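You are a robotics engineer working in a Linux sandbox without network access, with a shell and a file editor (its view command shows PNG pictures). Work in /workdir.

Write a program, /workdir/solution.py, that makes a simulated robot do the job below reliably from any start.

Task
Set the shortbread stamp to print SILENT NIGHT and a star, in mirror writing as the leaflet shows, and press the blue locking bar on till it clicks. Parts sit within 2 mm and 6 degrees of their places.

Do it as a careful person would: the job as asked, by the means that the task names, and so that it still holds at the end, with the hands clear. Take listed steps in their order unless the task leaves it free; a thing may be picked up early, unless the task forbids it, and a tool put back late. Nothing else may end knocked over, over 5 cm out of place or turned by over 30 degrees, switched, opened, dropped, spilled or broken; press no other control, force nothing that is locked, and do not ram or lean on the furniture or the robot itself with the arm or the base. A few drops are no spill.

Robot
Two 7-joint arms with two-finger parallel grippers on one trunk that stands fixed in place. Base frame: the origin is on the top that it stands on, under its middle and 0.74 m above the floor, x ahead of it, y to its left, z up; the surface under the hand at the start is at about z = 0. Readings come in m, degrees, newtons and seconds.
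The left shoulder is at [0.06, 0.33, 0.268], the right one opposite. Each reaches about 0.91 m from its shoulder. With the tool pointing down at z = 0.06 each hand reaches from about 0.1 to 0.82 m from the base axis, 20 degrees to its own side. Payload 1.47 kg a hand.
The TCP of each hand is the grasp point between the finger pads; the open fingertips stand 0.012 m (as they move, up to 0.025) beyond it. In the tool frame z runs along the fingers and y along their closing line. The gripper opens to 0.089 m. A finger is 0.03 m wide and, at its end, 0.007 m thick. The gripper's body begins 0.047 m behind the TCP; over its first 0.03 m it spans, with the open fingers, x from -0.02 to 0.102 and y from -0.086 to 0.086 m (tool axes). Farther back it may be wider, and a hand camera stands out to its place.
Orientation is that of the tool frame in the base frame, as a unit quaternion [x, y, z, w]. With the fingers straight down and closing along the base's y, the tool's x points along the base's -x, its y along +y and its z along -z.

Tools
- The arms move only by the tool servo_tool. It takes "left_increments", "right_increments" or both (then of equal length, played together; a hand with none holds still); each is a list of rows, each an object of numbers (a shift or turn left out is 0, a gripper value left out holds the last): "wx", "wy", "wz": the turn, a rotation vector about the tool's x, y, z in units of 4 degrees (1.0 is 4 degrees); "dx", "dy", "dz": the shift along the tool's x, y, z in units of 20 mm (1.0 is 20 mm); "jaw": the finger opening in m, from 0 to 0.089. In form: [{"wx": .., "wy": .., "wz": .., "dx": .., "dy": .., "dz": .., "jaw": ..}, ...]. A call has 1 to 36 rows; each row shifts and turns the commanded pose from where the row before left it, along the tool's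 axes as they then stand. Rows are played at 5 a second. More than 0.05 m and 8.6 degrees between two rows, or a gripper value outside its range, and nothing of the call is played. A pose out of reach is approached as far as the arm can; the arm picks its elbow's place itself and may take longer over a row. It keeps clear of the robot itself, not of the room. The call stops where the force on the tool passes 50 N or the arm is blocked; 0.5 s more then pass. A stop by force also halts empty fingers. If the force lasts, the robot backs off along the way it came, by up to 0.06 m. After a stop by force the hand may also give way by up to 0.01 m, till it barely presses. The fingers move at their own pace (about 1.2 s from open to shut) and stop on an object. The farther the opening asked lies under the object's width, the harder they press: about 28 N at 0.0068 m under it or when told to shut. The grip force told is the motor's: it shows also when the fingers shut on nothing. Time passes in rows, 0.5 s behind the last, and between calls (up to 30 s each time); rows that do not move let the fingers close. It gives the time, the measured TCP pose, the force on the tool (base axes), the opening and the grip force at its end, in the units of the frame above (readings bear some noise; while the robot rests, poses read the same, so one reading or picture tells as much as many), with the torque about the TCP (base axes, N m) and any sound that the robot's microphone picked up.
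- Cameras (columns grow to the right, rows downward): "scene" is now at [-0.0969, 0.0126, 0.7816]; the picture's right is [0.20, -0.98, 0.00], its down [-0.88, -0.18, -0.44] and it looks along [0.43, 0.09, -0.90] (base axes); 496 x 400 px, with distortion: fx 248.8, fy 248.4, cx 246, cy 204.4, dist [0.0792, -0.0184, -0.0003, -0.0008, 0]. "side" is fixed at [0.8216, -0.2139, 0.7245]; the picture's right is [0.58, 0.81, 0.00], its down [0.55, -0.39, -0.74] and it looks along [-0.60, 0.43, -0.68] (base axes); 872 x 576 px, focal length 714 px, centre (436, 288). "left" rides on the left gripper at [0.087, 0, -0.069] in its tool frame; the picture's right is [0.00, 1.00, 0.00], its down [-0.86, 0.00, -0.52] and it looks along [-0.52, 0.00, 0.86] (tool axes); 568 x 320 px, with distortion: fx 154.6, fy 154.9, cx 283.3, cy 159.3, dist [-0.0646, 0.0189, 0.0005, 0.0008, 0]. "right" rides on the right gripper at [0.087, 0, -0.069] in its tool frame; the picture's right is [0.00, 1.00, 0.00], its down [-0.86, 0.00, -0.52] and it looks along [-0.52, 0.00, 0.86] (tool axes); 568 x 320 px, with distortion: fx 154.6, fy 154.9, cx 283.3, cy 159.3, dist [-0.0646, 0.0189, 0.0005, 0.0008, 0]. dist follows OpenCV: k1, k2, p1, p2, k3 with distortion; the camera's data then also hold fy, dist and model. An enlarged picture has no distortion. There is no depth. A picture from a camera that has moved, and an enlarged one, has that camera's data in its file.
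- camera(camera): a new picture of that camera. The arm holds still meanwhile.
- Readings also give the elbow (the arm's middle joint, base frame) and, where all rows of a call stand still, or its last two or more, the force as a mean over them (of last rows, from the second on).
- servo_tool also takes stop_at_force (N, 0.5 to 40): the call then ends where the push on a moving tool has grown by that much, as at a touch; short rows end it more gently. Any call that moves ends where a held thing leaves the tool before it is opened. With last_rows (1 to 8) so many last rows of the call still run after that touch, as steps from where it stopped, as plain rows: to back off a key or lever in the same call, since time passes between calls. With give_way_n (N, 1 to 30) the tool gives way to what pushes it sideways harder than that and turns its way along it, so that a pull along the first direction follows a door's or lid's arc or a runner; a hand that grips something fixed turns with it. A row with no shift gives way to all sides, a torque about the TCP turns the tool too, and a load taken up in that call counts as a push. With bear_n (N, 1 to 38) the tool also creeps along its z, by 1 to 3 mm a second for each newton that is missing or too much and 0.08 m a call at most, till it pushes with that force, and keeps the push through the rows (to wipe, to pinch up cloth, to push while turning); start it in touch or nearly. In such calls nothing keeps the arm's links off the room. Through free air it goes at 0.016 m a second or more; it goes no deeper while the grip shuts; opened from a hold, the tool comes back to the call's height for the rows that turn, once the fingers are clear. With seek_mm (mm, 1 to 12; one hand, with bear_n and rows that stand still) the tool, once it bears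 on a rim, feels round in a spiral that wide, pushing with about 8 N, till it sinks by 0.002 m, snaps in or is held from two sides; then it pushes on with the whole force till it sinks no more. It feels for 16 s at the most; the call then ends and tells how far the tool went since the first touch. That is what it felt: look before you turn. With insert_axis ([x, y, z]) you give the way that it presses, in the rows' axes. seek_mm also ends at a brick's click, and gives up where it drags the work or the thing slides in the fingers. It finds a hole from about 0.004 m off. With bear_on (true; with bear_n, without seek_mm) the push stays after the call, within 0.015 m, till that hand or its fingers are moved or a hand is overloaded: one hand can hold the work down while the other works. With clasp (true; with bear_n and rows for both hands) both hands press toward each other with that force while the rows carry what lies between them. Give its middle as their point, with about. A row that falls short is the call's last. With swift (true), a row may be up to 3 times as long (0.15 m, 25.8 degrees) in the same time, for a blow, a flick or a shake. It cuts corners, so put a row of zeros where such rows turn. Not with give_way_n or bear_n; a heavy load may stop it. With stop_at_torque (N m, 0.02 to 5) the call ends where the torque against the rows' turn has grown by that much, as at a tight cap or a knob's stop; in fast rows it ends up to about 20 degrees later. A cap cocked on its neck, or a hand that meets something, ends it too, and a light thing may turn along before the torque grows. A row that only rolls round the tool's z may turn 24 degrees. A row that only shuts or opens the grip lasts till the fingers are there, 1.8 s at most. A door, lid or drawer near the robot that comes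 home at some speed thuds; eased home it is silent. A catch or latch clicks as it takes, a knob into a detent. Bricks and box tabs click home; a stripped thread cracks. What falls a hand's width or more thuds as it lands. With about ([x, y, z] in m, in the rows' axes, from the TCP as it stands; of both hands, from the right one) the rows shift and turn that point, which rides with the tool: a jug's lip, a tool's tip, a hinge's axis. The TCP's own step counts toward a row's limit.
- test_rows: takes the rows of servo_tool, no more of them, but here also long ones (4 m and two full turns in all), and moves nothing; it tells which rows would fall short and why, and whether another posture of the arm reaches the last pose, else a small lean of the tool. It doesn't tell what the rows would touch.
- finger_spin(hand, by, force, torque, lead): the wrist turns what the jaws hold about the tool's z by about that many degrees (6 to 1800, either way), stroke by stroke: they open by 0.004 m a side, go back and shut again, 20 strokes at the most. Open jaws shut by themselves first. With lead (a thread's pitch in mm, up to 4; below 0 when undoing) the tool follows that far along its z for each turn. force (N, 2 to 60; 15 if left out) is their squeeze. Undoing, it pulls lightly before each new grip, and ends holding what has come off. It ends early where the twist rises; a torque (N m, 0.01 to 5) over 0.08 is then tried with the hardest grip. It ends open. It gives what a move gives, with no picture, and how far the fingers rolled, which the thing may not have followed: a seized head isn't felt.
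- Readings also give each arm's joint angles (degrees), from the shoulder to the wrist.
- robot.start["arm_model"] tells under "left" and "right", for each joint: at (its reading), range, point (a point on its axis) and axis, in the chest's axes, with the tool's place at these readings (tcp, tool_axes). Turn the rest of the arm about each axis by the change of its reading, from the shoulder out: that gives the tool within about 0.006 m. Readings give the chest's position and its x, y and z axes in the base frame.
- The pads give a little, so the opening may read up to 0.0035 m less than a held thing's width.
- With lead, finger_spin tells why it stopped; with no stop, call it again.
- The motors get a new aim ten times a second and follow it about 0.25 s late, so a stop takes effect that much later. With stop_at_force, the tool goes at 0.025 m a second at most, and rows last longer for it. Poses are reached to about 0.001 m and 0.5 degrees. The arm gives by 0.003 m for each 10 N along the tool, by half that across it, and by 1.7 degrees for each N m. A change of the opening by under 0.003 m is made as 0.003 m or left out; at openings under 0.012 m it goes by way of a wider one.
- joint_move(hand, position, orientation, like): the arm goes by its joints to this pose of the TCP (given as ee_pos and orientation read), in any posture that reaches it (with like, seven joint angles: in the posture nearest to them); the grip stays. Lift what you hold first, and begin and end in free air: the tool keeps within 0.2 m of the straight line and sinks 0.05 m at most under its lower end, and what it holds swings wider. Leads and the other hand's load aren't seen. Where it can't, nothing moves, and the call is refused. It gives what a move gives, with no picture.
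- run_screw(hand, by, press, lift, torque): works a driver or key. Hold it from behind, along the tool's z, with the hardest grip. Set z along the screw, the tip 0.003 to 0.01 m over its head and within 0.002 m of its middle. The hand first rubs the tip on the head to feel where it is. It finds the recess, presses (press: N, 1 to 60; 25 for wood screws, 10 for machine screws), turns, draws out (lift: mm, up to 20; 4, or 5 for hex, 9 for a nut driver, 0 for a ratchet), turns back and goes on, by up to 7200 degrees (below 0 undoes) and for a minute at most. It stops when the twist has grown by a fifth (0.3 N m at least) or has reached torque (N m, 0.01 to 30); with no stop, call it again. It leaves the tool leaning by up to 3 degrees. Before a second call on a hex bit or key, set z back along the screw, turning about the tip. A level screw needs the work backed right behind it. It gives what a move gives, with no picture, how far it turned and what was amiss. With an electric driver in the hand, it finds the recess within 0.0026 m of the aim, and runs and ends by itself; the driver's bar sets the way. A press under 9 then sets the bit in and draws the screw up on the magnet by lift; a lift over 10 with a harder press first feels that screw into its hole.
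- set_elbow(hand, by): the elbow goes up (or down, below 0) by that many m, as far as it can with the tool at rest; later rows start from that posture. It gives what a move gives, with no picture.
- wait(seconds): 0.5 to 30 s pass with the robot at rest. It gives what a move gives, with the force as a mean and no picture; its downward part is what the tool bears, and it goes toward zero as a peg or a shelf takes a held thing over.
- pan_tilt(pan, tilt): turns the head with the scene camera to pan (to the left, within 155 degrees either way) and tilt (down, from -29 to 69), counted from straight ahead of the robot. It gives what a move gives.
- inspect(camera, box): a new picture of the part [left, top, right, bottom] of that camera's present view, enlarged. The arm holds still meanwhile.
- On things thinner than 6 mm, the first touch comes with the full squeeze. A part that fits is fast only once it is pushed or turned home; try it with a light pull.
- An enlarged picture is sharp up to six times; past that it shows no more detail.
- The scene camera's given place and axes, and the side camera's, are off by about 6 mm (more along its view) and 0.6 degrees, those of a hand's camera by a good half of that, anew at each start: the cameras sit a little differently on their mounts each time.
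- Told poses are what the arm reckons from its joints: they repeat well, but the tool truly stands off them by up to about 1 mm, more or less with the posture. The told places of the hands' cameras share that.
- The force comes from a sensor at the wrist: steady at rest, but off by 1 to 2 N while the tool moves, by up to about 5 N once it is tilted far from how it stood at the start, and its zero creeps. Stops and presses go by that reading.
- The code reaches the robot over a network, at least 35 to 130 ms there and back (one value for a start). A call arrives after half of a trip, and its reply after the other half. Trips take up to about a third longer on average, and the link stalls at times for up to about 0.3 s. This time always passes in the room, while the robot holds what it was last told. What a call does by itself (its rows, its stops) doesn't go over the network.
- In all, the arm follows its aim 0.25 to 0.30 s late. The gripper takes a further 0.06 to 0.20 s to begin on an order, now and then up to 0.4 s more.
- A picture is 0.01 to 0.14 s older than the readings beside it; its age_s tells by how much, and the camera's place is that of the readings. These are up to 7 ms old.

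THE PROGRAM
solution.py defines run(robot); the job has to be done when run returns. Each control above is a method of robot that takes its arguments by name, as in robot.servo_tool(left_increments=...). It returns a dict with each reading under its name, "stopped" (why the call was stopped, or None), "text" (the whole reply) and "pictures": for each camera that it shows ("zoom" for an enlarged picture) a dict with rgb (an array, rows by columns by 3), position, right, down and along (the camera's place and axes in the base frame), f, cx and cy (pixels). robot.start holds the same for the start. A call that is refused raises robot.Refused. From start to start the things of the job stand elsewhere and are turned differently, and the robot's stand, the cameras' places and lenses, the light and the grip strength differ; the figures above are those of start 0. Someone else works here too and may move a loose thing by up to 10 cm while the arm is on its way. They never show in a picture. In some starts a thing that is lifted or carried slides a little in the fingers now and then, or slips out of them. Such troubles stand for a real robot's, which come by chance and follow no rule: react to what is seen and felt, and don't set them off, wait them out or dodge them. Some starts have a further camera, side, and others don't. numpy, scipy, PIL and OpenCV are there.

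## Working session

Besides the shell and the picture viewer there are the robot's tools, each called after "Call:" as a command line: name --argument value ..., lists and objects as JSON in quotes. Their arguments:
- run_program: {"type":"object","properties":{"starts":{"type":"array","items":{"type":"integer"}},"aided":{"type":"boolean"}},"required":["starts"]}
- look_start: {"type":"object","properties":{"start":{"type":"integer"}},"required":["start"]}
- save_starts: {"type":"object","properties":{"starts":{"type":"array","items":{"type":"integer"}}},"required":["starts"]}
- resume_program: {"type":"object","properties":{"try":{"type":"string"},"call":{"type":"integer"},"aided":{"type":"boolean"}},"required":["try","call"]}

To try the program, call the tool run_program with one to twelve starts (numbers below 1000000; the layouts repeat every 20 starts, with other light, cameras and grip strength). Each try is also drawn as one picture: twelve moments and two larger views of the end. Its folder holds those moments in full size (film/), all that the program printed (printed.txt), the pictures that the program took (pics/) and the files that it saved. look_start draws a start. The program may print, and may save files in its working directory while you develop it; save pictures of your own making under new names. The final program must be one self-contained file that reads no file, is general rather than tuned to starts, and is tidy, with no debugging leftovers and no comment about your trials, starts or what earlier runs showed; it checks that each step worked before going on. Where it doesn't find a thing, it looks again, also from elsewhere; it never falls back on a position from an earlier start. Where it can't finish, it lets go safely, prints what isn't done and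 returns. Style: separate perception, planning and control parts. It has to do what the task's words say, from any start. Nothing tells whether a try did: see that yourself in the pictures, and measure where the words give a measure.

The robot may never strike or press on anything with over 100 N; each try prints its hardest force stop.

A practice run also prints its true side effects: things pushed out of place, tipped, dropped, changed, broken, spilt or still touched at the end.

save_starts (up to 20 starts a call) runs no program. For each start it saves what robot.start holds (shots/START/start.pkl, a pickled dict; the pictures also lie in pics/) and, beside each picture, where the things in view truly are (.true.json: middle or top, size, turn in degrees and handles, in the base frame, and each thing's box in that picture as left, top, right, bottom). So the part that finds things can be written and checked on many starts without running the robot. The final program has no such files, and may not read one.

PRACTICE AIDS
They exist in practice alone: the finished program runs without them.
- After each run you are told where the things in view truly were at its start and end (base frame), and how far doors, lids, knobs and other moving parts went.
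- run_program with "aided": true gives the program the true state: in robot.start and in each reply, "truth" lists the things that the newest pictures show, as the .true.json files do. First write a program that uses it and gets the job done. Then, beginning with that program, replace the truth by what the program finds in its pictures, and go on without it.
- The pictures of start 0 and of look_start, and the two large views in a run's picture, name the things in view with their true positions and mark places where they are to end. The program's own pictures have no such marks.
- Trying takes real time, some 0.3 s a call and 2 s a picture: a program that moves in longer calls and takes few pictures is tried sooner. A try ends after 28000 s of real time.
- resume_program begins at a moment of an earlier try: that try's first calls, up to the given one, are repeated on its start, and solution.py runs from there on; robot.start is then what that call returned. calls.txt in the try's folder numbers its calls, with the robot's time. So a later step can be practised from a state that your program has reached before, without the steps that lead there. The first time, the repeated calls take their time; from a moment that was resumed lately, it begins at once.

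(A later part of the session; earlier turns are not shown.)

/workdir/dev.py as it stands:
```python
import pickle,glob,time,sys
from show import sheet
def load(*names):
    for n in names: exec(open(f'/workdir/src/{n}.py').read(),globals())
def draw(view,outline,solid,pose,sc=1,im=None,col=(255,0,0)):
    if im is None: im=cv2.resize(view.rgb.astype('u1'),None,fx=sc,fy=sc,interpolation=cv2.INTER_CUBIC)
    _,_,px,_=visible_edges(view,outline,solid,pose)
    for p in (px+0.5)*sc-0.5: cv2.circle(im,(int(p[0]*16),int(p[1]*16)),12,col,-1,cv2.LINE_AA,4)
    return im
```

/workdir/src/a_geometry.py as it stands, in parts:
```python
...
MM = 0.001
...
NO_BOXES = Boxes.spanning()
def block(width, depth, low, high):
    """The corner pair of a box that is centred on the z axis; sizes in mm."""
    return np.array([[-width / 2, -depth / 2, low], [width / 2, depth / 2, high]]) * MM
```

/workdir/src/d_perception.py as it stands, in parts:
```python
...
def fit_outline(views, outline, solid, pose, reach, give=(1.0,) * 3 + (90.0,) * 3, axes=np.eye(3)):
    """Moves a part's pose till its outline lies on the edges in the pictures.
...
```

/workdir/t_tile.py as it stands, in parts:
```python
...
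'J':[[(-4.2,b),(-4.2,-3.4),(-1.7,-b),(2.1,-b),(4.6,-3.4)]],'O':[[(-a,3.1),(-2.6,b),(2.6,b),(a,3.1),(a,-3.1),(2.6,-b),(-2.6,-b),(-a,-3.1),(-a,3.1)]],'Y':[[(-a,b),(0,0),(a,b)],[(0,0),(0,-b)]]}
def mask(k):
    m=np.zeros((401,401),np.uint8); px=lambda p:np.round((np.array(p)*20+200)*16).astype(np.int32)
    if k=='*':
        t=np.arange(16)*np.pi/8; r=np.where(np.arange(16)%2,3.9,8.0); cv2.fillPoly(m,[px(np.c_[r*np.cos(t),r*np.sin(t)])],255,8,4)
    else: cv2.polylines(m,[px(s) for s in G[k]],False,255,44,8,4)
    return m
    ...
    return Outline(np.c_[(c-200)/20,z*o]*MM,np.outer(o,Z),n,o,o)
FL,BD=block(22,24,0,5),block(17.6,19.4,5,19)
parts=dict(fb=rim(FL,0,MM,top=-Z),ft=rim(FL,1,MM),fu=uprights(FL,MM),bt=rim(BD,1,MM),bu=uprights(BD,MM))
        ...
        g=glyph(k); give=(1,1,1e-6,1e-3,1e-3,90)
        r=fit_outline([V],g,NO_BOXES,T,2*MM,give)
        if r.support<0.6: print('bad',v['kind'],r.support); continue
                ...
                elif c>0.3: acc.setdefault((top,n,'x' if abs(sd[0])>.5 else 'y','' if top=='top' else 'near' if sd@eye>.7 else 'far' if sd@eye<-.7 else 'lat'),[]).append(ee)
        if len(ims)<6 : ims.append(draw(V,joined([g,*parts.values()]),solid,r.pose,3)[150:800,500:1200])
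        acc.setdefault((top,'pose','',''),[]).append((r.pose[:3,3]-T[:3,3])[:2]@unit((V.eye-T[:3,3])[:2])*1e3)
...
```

View /workdir/pics/m.png

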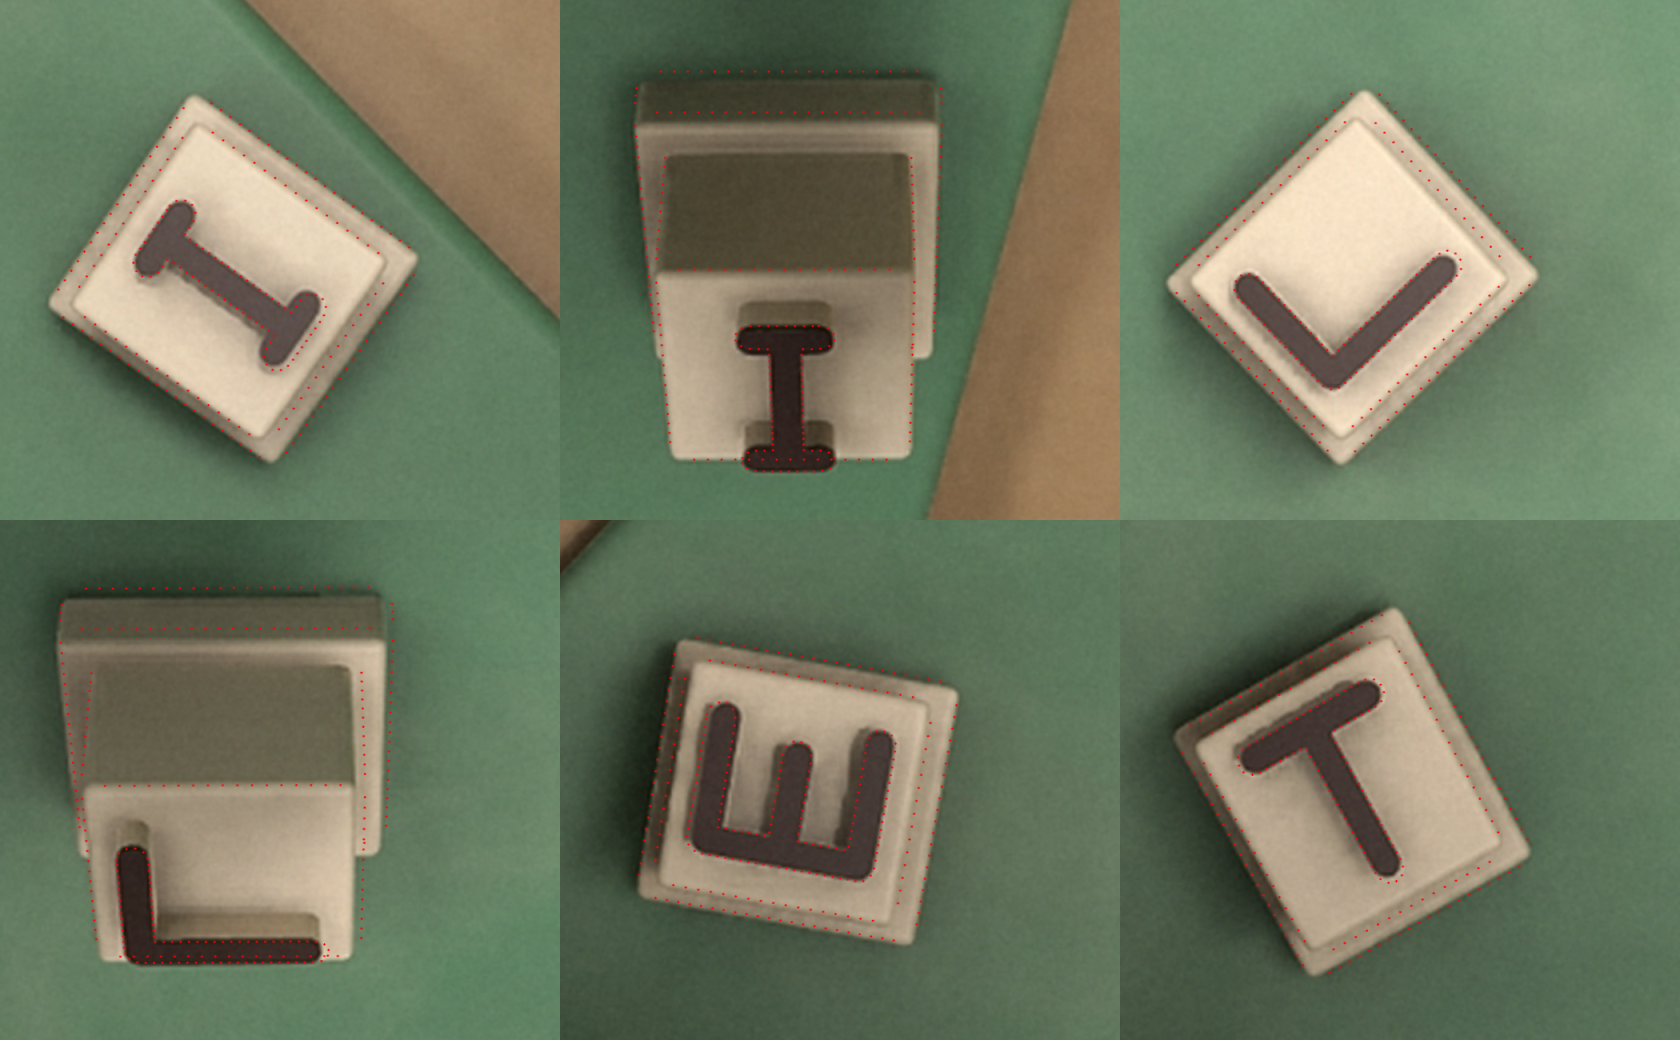

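```bash
cd /workdir; python3 - <<'EOF'
s=open('t_tile.py').read()
a=s.index("a,b=5.2"); b=s.index("def mask")
s=s[:a]+'''a,b=4.93,5.9
G={'T':[[(-a,b),(a,b)],[(0,b),(0,-b)]],'L':[[(4.65,b),(4.65,-b),(-4.65,-b)]],'E':[[(-4.65,b),(4.65,b),(4.65,-b),(-4.65,-b)],[(4.65,0),(-2.7,0)]],
'I':[[(0,b),(0,-b)],[(-2.1,b),(2.1,b)],[(-2.1,-b),(2.1,-b)]],'H':[[(-a,b),(-a,-b)],[(a,b),(a,-b)],[(-a,0),(a,0)]],'N':[[(-a,b),(-a,-b),(a,b),(a,-b)]],
'S':[[(-a,3.7),(-2.9,b),(2.9,b),(a,3.7),(a,2.1),(2.9,0),(-2.9,0),(-a,-2.1),(-a,-3.7),(-2.9,-b),(2.9,-b),(a,-3.7)]],
'G':[[(-a,3.5),(-2.7,b),(2.5,b),(a,3.2),(a,-3.2),(2.5,-b),(-2.7,-b),(-a,-3.6),(-a,-0.6),(-1,-0.6)]],
'J':[[(-4.2,b),(-4.2,-3.2),(-1.8,-b),(2.1,-b),(4.2,-3.4)]],'O':[[(-a,3.1),(-2.5,b),(2.5,b),(a,3.1),(a,-3.1),(2.5,-b),(-2.5,-b),(-a,-3.1),(-a,3.1)]],'Y':[[(-a,b),(0,0),(a,b)],[(0,0),(0,-b)]]}
'''+s[b:]
s=s.replace("3.9,8.0","4.0,7.4").replace("block(22,24,0,5),block(17.6,19.4,5,19)","block(22,24,0,6),block(17.6,18.6,6,19)").replace("z=22","z=21.6").replace("+0.022)","+0.0216)")
s=s.replace("r=fit_outline([V],g,NO_BOXES,T,2*MM,give)","r=fit_outline([V],g,NO_BOXES,T,2*MM,give); r=fit_outline([V],g+(parts['ft'] if v['kind'][:3]=='top' else g),solid,r.pose,1*MM,give)")
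s=s.replace("if len(ims)<6 :","if len(ims)<6 and k in 'SG*':")
open('t_tile.py','w').write(s)
EOF
python3 t_tile.py
```

```text
bad side letter e tile 0.03505708954263829
('sid', 'bt', 'x', 'far') 176 [-0.03  0.3   0.45]
('sid', 'bt', 'x', 'lat') 448 [-0.06  0.05  0.27]
('sid', 'bt', 'x', 'near') 176 [0.31 0.41 0.47]
('sid', 'bt', 'y', 'far') 210 [-0.15  0.01  0.59]
('sid', 'bt', 'y', 'lat') 330 [-0.13  0.01  0.1 ]
('sid', 'bt', 'y', 'near') 210 [0.37 0.48 0.62]
('sid', 'bu', '', 'near') 550 [-0.07  0.05  0.13]
('sid', 'fb', 'x', 'near') 242 [-0.35 -0.29 -0.25]
('sid', 'fb', 'y', 'near') 280 [-0.34 -0.29  0.06]
('sid', 'ft', 'x', 'far') 13 [-0.13 -0.12 -0.07]
('sid', 'ft', 'x', 'lat') 616 [-0.21 -0.15 -0.08]
('sid', 'ft', 'x', 'near') 242 [0.12 0.17 0.23]
('sid', 'ft', 'y', 'far') 9 [-0.25 -0.15 -0.  ]
('sid', 'ft', 'y', 'lat') 440 [-0.23 -0.15 -0.09]
('sid', 'ft', 'y', 'near') 280 [0.08 0.21 0.34]
('sid', 'fu', '', 'near') 200 [-0.27 -0.17 -0.08]
('sid', 'g', '', 'all') 2448 [0.03 0.15 0.22]
('sid', 'pose', '', '') 25 [0.55 0.73 1.05]
('top', 'bt', 'x', '') 832 [-0.2  -0.09 -0.  ]
('top', 'bt', 'y', '') 780 [-0.19 -0.12 -0.05]
('top', 'ft', 'x', '') 1144 [-0.18 -0.11 -0.06]
('top', 'ft', 'y', '') 1040 [-0.21 -0.16 -0.09]
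('top', 'g', '', 'all') 2580 [-0.01  0.03  0.08]
('top', 'pose', '', '') 26 [-0.53 -0.32  0.25]
T [1.14] [[-4.86, 5.89], [4.83, 5.92], [0.03, 5.9], [-0.02, -5.91]]
L [1.13] [[4.66, 5.93], [4.63, -5.89], [-4.68, -5.92]]
E [1.11] [[-4.74, 5.97], [4.6, 6.0], [4.61, -5.95], [-4.73, -5.96], [4.62, -0.05], [-2.76, 0.01]]
I [1.16] [[-0.01, 5.9], [0.03, -5.9], [-2.13, 5.92], [2.06, 5.95], [-2.07, -5.97], [2.11, -5.93]]
H [1.11] [[-4.95, 5.86], [-4.94, -5.88], [4.95, 5.87], [4.96, -5.88], [-4.93, 0.04], [4.93, -0.04]]
N [1.11] [[-4.98, 5.84], [-4.97, -5.92], [4.96, 5.87], [4.95, -5.88]]
S [1.12] [[-4.87, 3.64], [-2.94, 5.94], [2.89, 5.98], [4.93, 3.85], [4.97, 2.25], [2.86, -0.0], [-2.96, -0.02], [-4.97, -2.02], [-4.9, -3.94], [-2.89, -5.96], [2.95, -5.95], [4.91, -3.64]]
G [1.12] [[-4.94, 3.57], [-2.98, 5.95], [2.39, 5.99], [4.91, 3.34], [5.01, -3.15], [2.52, -5.9], [-2.87, -6.01], [-4.9, -3.87], [-4.93, -0.69], [-1.09, -0.59]]
J [1.19] [[-4.26, 5.82], [-4.26, -2.99], [-1.84, -5.88], [2.03, -5.86], [4.2, -3.38]]
O [1.15] [[-5.66, 2.56], [-2.46, 6.01], [2.47, 6.0], [4.87, 3.33], [4.83, -3.33], [2.33, -5.93], [-2.49, -5.92], [-4.93, -3.2], [-5.05, 3.1]]
Y [1.13] [[-4.89, 5.84], [0.01, -0.05], [4.87, 5.84], [0.04, -0.0], [0.01, -5.85]]
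star 6.812054143758543 4.514717069725802
```

View /workdir/pics/m.png

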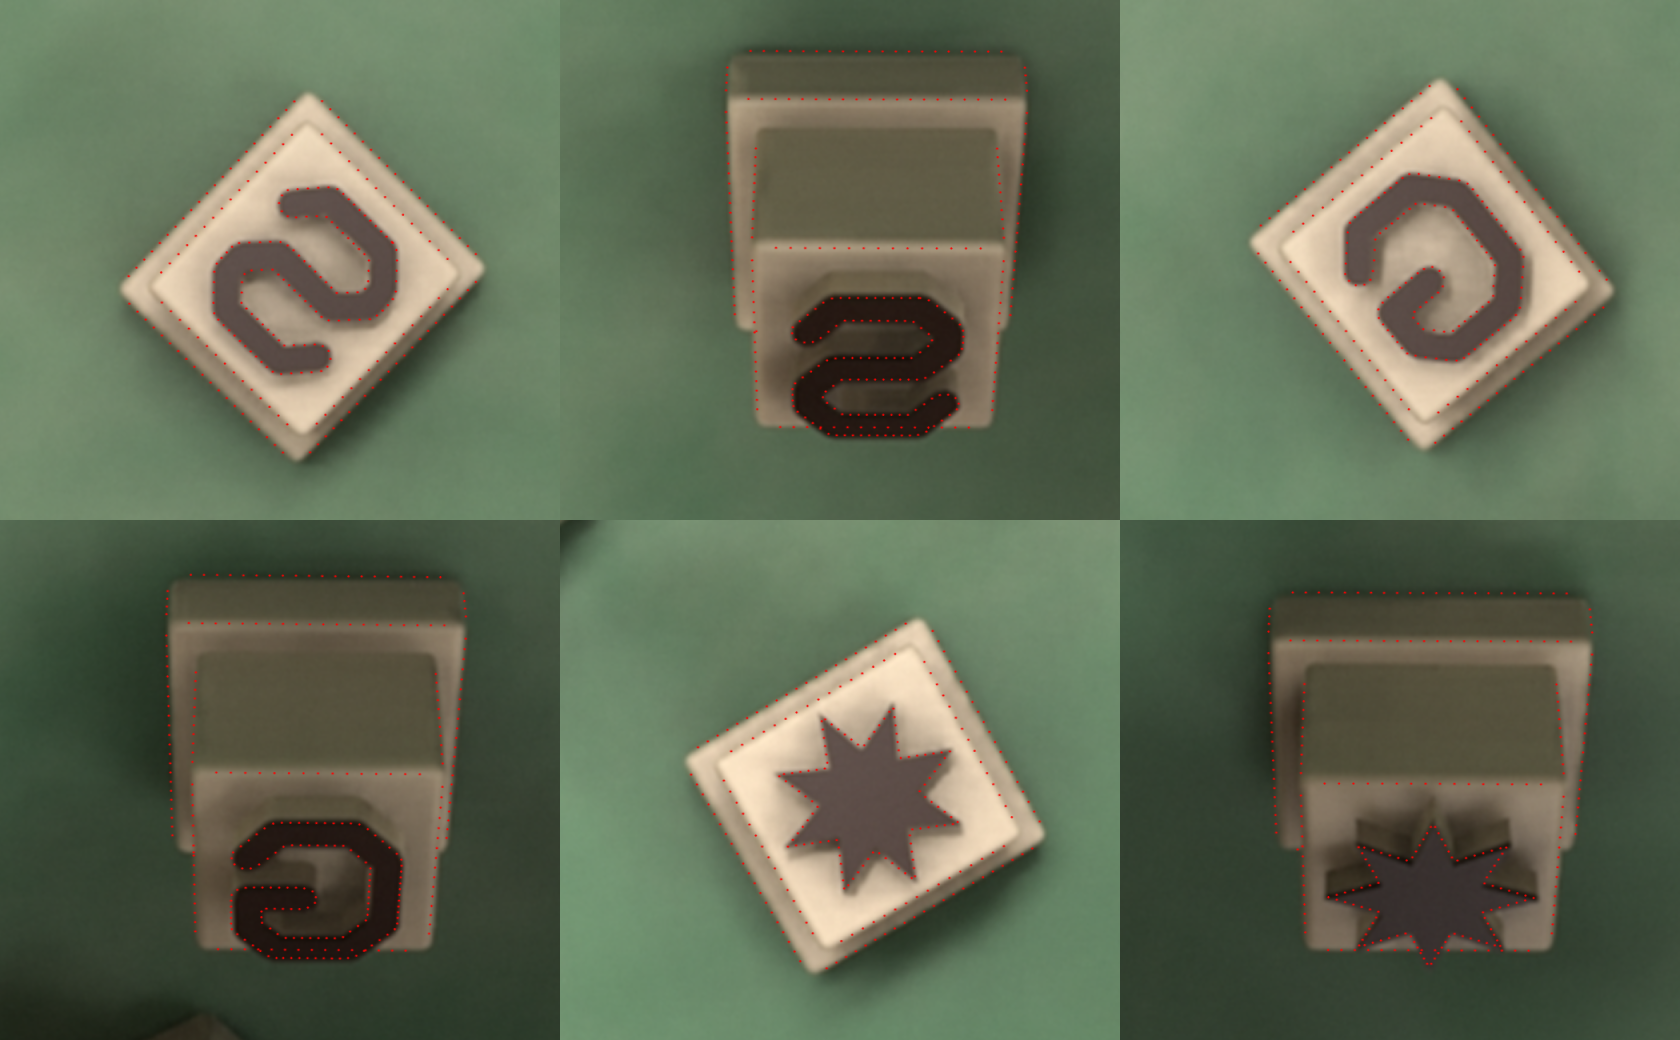

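```bash
cd /workdir && ls -la . src data && cat src/a_geometry.py src/b_robot.py
```

```text
.:
total 100
drwxr-xr-x  9 agent agent  4096 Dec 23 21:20 .
drwxr-xr-x 22 root  root   4096 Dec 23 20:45 ..
drwxr-xr-x  2 agent agent  4096 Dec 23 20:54 __pycache__
-rw-r--r--  1 agent agent  3905 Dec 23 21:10 collect.py
drwxr-xr-x  2 agent agent  4096 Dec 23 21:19 data
-rw-r--r--  1 agent agent   469 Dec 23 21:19 dev.py
-rw-r--r--  1 agent agent  2064 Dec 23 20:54 lib0.py
-rw-r--r--  1 agent agent   426 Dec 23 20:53 mont.py
drwxr-xr-x  2 agent agent  4096 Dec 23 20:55 pics
drwxr-xr-x 10 agent agent  4096 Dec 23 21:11 runs
drwxr-xr-x 22 agent agent  4096 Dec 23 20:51 shots
-rw-r--r--  1 agent agent   842 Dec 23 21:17 show.py
-rw-r--r--  1 agent agent 24033 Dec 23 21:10 solution.py
drwxr-xr-x  2 agent agent  4096 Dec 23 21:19 src
drwxr-xr-x  3 agent agent  4096 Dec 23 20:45 start0
-rw-r--r--  1 agent agent   858 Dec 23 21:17 t_glyph.py
-rw-r--r--  1 agent agent   928 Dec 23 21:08 t_kin.py
-rw-r--r--  1 agent agent  1596 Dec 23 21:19 t_plate.py
-rw-r--r--  1 agent agent  4601 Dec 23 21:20 t_tile.py

data:
total 56776
drwxr-xr-x 2 agent agent     4096 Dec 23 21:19 .
drwxr-xr-x 9 agent agent     4096 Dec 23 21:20 ..
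-rw-r--r-- 1 agent agent     7182 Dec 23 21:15 c_222_-72_551.log
-rw-r--r-- 1 agent agent 29324287 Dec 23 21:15 c_222_-72_551.pkl
-rw-r--r-- 1 agent agent     6999 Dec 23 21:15 c_265_100_534.log
-rw-r--r-- 1 agent agent 28780322 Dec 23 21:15 c_265_100_534.pkl
-rw-r--r-- 1 agent agent     1491 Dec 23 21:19 cal.pk

src:
total 52
drwxr-xr-x 2 agent agent 4096 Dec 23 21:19 .
drwxr-xr-x 9 agent agent 4096 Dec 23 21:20 ..
-rw-r--r-- 1 agent agent 5008 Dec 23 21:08 a_geometry.py
-rw-r--r-- 1 agent agent 5959 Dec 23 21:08 b_robot.py
-rw-r--r-- 1 agent agent 2135 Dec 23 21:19 c_parts.py
-rw-r--r-- 1 agent agent 6958 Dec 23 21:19 d_perception.py
-rw-r--r-- 1 agent agent 4966 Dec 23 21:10 e_planning.py
-rw-r--r-- 1 agent agent 4185 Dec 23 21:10 g_control.py
import itertools
from dataclasses import dataclass, field

import cv2
import numpy as np
from scipy.optimize import least_squares
from scipy.spatial.transform import Rotation

# =============================================================================
# Geometry
# =============================================================================

MM = 0.001
X, Y, Z = np.eye(3)


def frame(pos=(0, 0, 0), rotvec_deg=(0, 0, 0)):
    """A pose as a 4 x 4 matrix."""
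    pose = np.eye(4)
    pose[:3, :3] = Rotation.from_rotvec(np.asarray(rotvec_deg, float), degrees=True).as_matrix()
    pose[:3, 3] = pos
    return pose


def turned(axis, degrees):
    return frame(rotvec_deg=axis * degrees)


def from_axes(x, y, z, pos):
    pose = np.eye(4)
    pose[:3] = np.column_stack([x, y, z, pos])
    return pose


def inverse(pose):
    return np.linalg.inv(pose)


def apply(pose, points):
    return np.asarray(points) @ pose[:3, :3].T + pose[:3, 3]


def unit(v):
    return v / np.maximum(np.linalg.norm(v, axis=-1, keepdims=True), 1e-12)


def rotvec(pose):
    """The turn of a pose as a rotation vector in degrees."""
    return Rotation.from_matrix(pose[:3, :3]).as_rotvec(degrees=True)


def wrap(degrees):
    return (degrees + 180.0) % 360.0 - 180.0


def tilt_of(pose):
    """Degrees between a pose's z axis and straight up."""
    return float(np.degrees(np.arccos(np.clip(pose[2, 2], -1, 1))))


def heading_of(pose):
    return float(np.degrees(np.arctan2(pose[1, 0], pose[0, 0])))


def distance(a, b):
    return float(np.linalg.norm(a[:3, 3] - b[:3, 3]))


def shifted(pose, by):
    return frame(by) @ pose


def swing(a, b):
    """The shortest turn that takes direction a to direction b."""
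    axis = np.cross(a, b)
    return turned(unit(axis), np.degrees(np.arctan2(np.linalg.norm(axis), a @ b)))


@dataclass
class Boxes:
    """Boxes, each with a pose at its middle and three half sizes."""
    poses: np.ndarray
    halves: np.ndarray

    @staticmethod
    def spanning(*corner_pairs):
        low, high = np.array(corner_pairs, float).reshape(-1, 2, 3).transpose(1, 0, 2)
        poses = np.tile(np.eye(4), (len(low), 1, 1))
        poses[:, :3, 3] = (low + high) / 2
        return Boxes(poses, np.abs(high - low) / 2)

    def __add__(self, other):
        return Boxes(np.concatenate([self.poses, other.poses]),
                     np.concatenate([self.halves, other.halves]))

    def at(self, pose):
        return Boxes(pose @ self.poses, self.halves)

    def grown(self, margin):
        return Boxes(self.poses, self.halves + margin)

    def corners(self):
        signs = np.array(list(itertools.product((-1, 1), repeat=3)))
        return np.concatenate([apply(p, signs * h) for p, h in zip(self.poses, self.halves)])

    def local(self, points):
        """Points (n, 3) in the axes of every box: (boxes, n, 3)."""
        return (points[None] - self.poses[:, None, :3, 3]) @ self.poses[:, :3, :3]

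    def distance_to(self, points):
        """Signed distance from each point to the nearest box."""
        over = np.abs(self.local(points)) - self.halves[:, None]
        outside = np.linalg.norm(np.maximum(over, 0), axis=2)
        return (outside + np.minimum(over.max(axis=2), 0)).min(axis=0, initial=np.inf)

    def hide(self, eye, points):
        """Which points are hidden from the eye by a box."""
        start = self.local(eye[None])
        along = self.local(points) - start
        along[np.abs(along) < 1e-12] = 1e-12
        a, b = (-self.halves[:, None] - start) / along, (self.halves[:, None] - start) / along
        enter, leave = np.minimum(a, b).max(axis=2), np.maximum(a, b).min(axis=2)
        return ((enter < leave) & (enter < 1) & (leave > 0)).any(axis=0)

    def gap_to(self, other, enough=0.05):
        """A lower bound on the gap between two sets of boxes (negative: overlap)."""
        offset = other.poses[None, :, :3, 3] - self.poses[:, None, :3, 3]
        reach = (np.linalg.norm(self.halves, axis=1)[:, None]
                 + np.linalg.norm(other.halves, axis=1)[None])
        i, j = np.nonzero(np.linalg.norm(offset, axis=2) - reach < enough)
        if not len(i):
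            return enough
        a, b = self.poses[i, :3, :3], other.poses[j, :3, :3]
        rows_a, rows_b = a.transpose(0, 2, 1), b.transpose(0, 2, 1)
        crossed = unit(np.cross(rows_a[:, :, None], rows_b[:, None]).reshape(-1, 9, 3))
        axes = np.concatenate([rows_a, rows_b, crossed], axis=1)
        gaps = (np.abs(axes @ offset[i, j][:, :, None])
                - np.abs(axes @ a) @ self.halves[i][:, :, None]
                - np.abs(axes @ b) @ other.halves[j][:, :, None])[:, :, 0]
        gaps[np.linalg.norm(axes, axis=2) < 0.5] = -np.inf
        return min(enough, float(gaps.max(axis=1).min()))


NO_BOXES = Boxes.spanning()


def block(width, depth, low, high):
    """The corner pair of a box that is centred on the z axis; sizes in mm."""
    return np.array([[-width / 2, -depth / 2, low], [width / 2, depth / 2, high]]) * MM


# =============================================================================
# The robot's shape
# =============================================================================

TOOL_DOWN = turned(Y, 180)
CAMERA_IN_TOOL = frame((0.087, 0, -0.069)) @ turned(Y, -31.14) @ turned(Z, 90)
WIDE_OPEN = 0.088
FINGER_HALF_WIDTH = 0.015
HEAD_POST = np.array([[0.012 - 0.1 * z, 0, z, 0.05 if z < 0.1 else 0.035]
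                      for z in np.arange(0.02, 0.8, 0.04)])


def finger_reach(gap):
    """How far the fingertips stand beyond the TCP at this opening."""
    return float(np.interp(gap, [0, 0.019, 0.03, 0.04, 0.06, 0.075, 0.089],
                           [0.0244, 0.0252, 0.0249, 0.0242, 0.0213, 0.0175, 0.0123]))


def finger_boxes(gap):
    tip, inner, w = finger_reach(gap), gap / 2, FINGER_HALF_WIDTH
    pairs = []
    for s in (-1, 1):
        pairs += [((-w, s * inner, tip - 0.04), (w, s * (inner + 0.007), tip)),
                  ((-0.008, s * inner, tip - 0.04), (0.008, s * (inner + 0.018), tip - 0.02)),
                  ((-0.016, s * inner, tip - 0.06), (0.016, s * (inner + 0.024), tip - 0.034))]
    return Boxes.spanning(*pairs)


def body_boxes(gap):
    """The gripper's body, its knuckles and the camera on its stalk."""
    knuckle = 0.058 + 0.32 * gap
    body = Boxes.spanning(((-0.02, -0.052, -0.085), (0.02, 0.052, -0.047)),
                          ((-0.008, -knuckle, -0.075), (0.008, knuckle, -0.035)),
                          ((-0.035, -0.05, -0.15), (0.035, 0.05, -0.085)),
                          ((-0.058, -0.018, -0.125), (-0.02, 0.018, -0.078)))
    camera = Boxes.spanning(((-0.016, -0.016, -0.032), (0.016, 0.016, 0)),
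                            ((-0.006, 0, -0.028), (0.006, 0.08, -0.012)))
    return body + camera.at(CAMERA_IN_TOOL)


class Chain:
    """Kinematics of one arm. Joint angles come in rows of seven, in degrees."""

    def __init__(self, model, chest):
        self.zero = np.array(model["at"], float)
        self.limits = np.array(model["range"], float)
        self.points = apply(chest, model["point"])
        self.axes = unit(np.array(model["axis"], float) @ chest[:3, :3].T)
        self.tool = chest @ from_axes(*np.array(model["tool_axes"], float), model["tcp"])
        self.shoulder = self.points[0]
        self.column = np.array([[*self.shoulder[:2], z, r] for z, r in
                                ((0.0, 0.065), (0.05, 0.05), (0.1, 0.05), (0.15, 0.05),
                                 (0.2, 0.06), (0.268, 0.075))])
        self.link_balls = self._cover_links()

    def _cover_links(self):
        """(link, centre, radius) of balls that cover the arm from the shoulder out."""
        shoulder, _, upper, elbow, wrist, _, flange = self.points
        bend = wrist + self.axes[4] * ((elbow - wrist) @ self.axes[4]) * 0.65
        knee = flange - self.tool[:3, 2] * 0.085
        runs = ((1, shoulder, upper, 5, 0.06), (2, upper, elbow, 2, 0.07),
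                (3, elbow, bend, 3, 0.065), (4, bend, wrist, 5, 0.048),
                (4, wrist - 0.035 * self.axes[5], wrist + 0.035 * self.axes[5], 2, 0.052),
                (5, knee, flange, 3, 0.045))
        return [(link, centre, radius) for link, a, b, count, radius in runs
                for centre in np.linspace(a, b, count)]

    def link_motions(self, joints):
        angles = np.radians(joints - self.zero)
        motions = np.tile(np.eye(4), (len(joints), 7, 1, 1))
        turns = Rotation.from_rotvec((angles[:, :, None] * self.axes).reshape(-1, 3))
        motions[:, :, :3, :3] = turns.as_matrix().reshape(-1, 7, 3, 3)
        motions[:, :, :3, 3] = self.points - (motions[:, :, :3, :3] @ self.points[:, :, None])[..., 0]
        for k in range(1, 7):
            motions[:, k] = motions[:, k - 1] @ motions[:, k]
        return motions

    def balls(self, joints):
        """Balls (postures, n, 4) that cover the arm: centre and radius."""
        motions = self.link_motions(joints)
        return np.stack([np.column_stack([motions[:, link, :3, :3] @ centre + motions[:, link, :3, 3],
                                          np.full(len(joints), radius)])
                         for link, centre, radius in self.link_balls], axis=1)

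    def postures(self, targets):
        """Elbow-up joint angles for tool poses, and whether each pose is reached."""
        targets = np.asarray(targets)
        outward = targets[:, :3, 3] - 0.24 * targets[:, :3, 2] - self.shoulder
        azimuth = np.degrees(np.arctan2(outward[:, 1], outward[:, 0]))
        camera_side = np.degrees(np.arctan2(-targets[:, 0, 1], targets[:, 1, 1])) + 180
        sense = np.sign(self.axes[0, 2])
        joints = np.tile([0.0, -5, 0, 135, 0, 50, 0], (len(targets), 1))
        joints[:, 0] = sense * azimuth
        joints[:, 6] = sense * wrap(azimuth - camera_side)
        free = [0, 1, 3, 4, 5, 6]
        for _ in range(25):
            motions = self.link_motions(joints)
            tools = motions[:, 6] @ self.tool
            turn = Rotation.from_matrix(targets[:, :3, :3] @ tools[:, :3, :3].transpose(0, 2, 1))
            error = np.hstack([targets[:, :3, 3] - tools[:, :3, 3], 0.3 * turn.as_rotvec()])
            if np.abs(error).max() < 0.0005:
                break
            axes = (motions[:, :, :3, :3] @ self.axes[:, :, None])[..., 0]
            points = (motions[:, :, :3, :3] @ self.points[:, :, None])[..., 0] + motions[:, :, :3, 3]
            jac = np.concatenate([np.cross(axes, tools[:, None, :3, 3] - points), 0.3 * axes], 2)[:, free]
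            step = np.linalg.solve(jac @ jac.transpose(0, 2, 1) + 2e-4 * np.eye(6), jac @ error[:, :, None])
            step = np.degrees(step[..., 0])
            joints[:, free] += step / np.maximum(1, np.abs(step).max(axis=1, keepdims=True) / 25)
            joints[:, :6] = np.clip(joints[:, :6], self.limits[:6, 0] + 4, self.limits[:6, 1] - 4)
        joints[:, 6] = wrap(joints[:, 6])
        return joints, np.abs(error).max(axis=1) < 0.002
```

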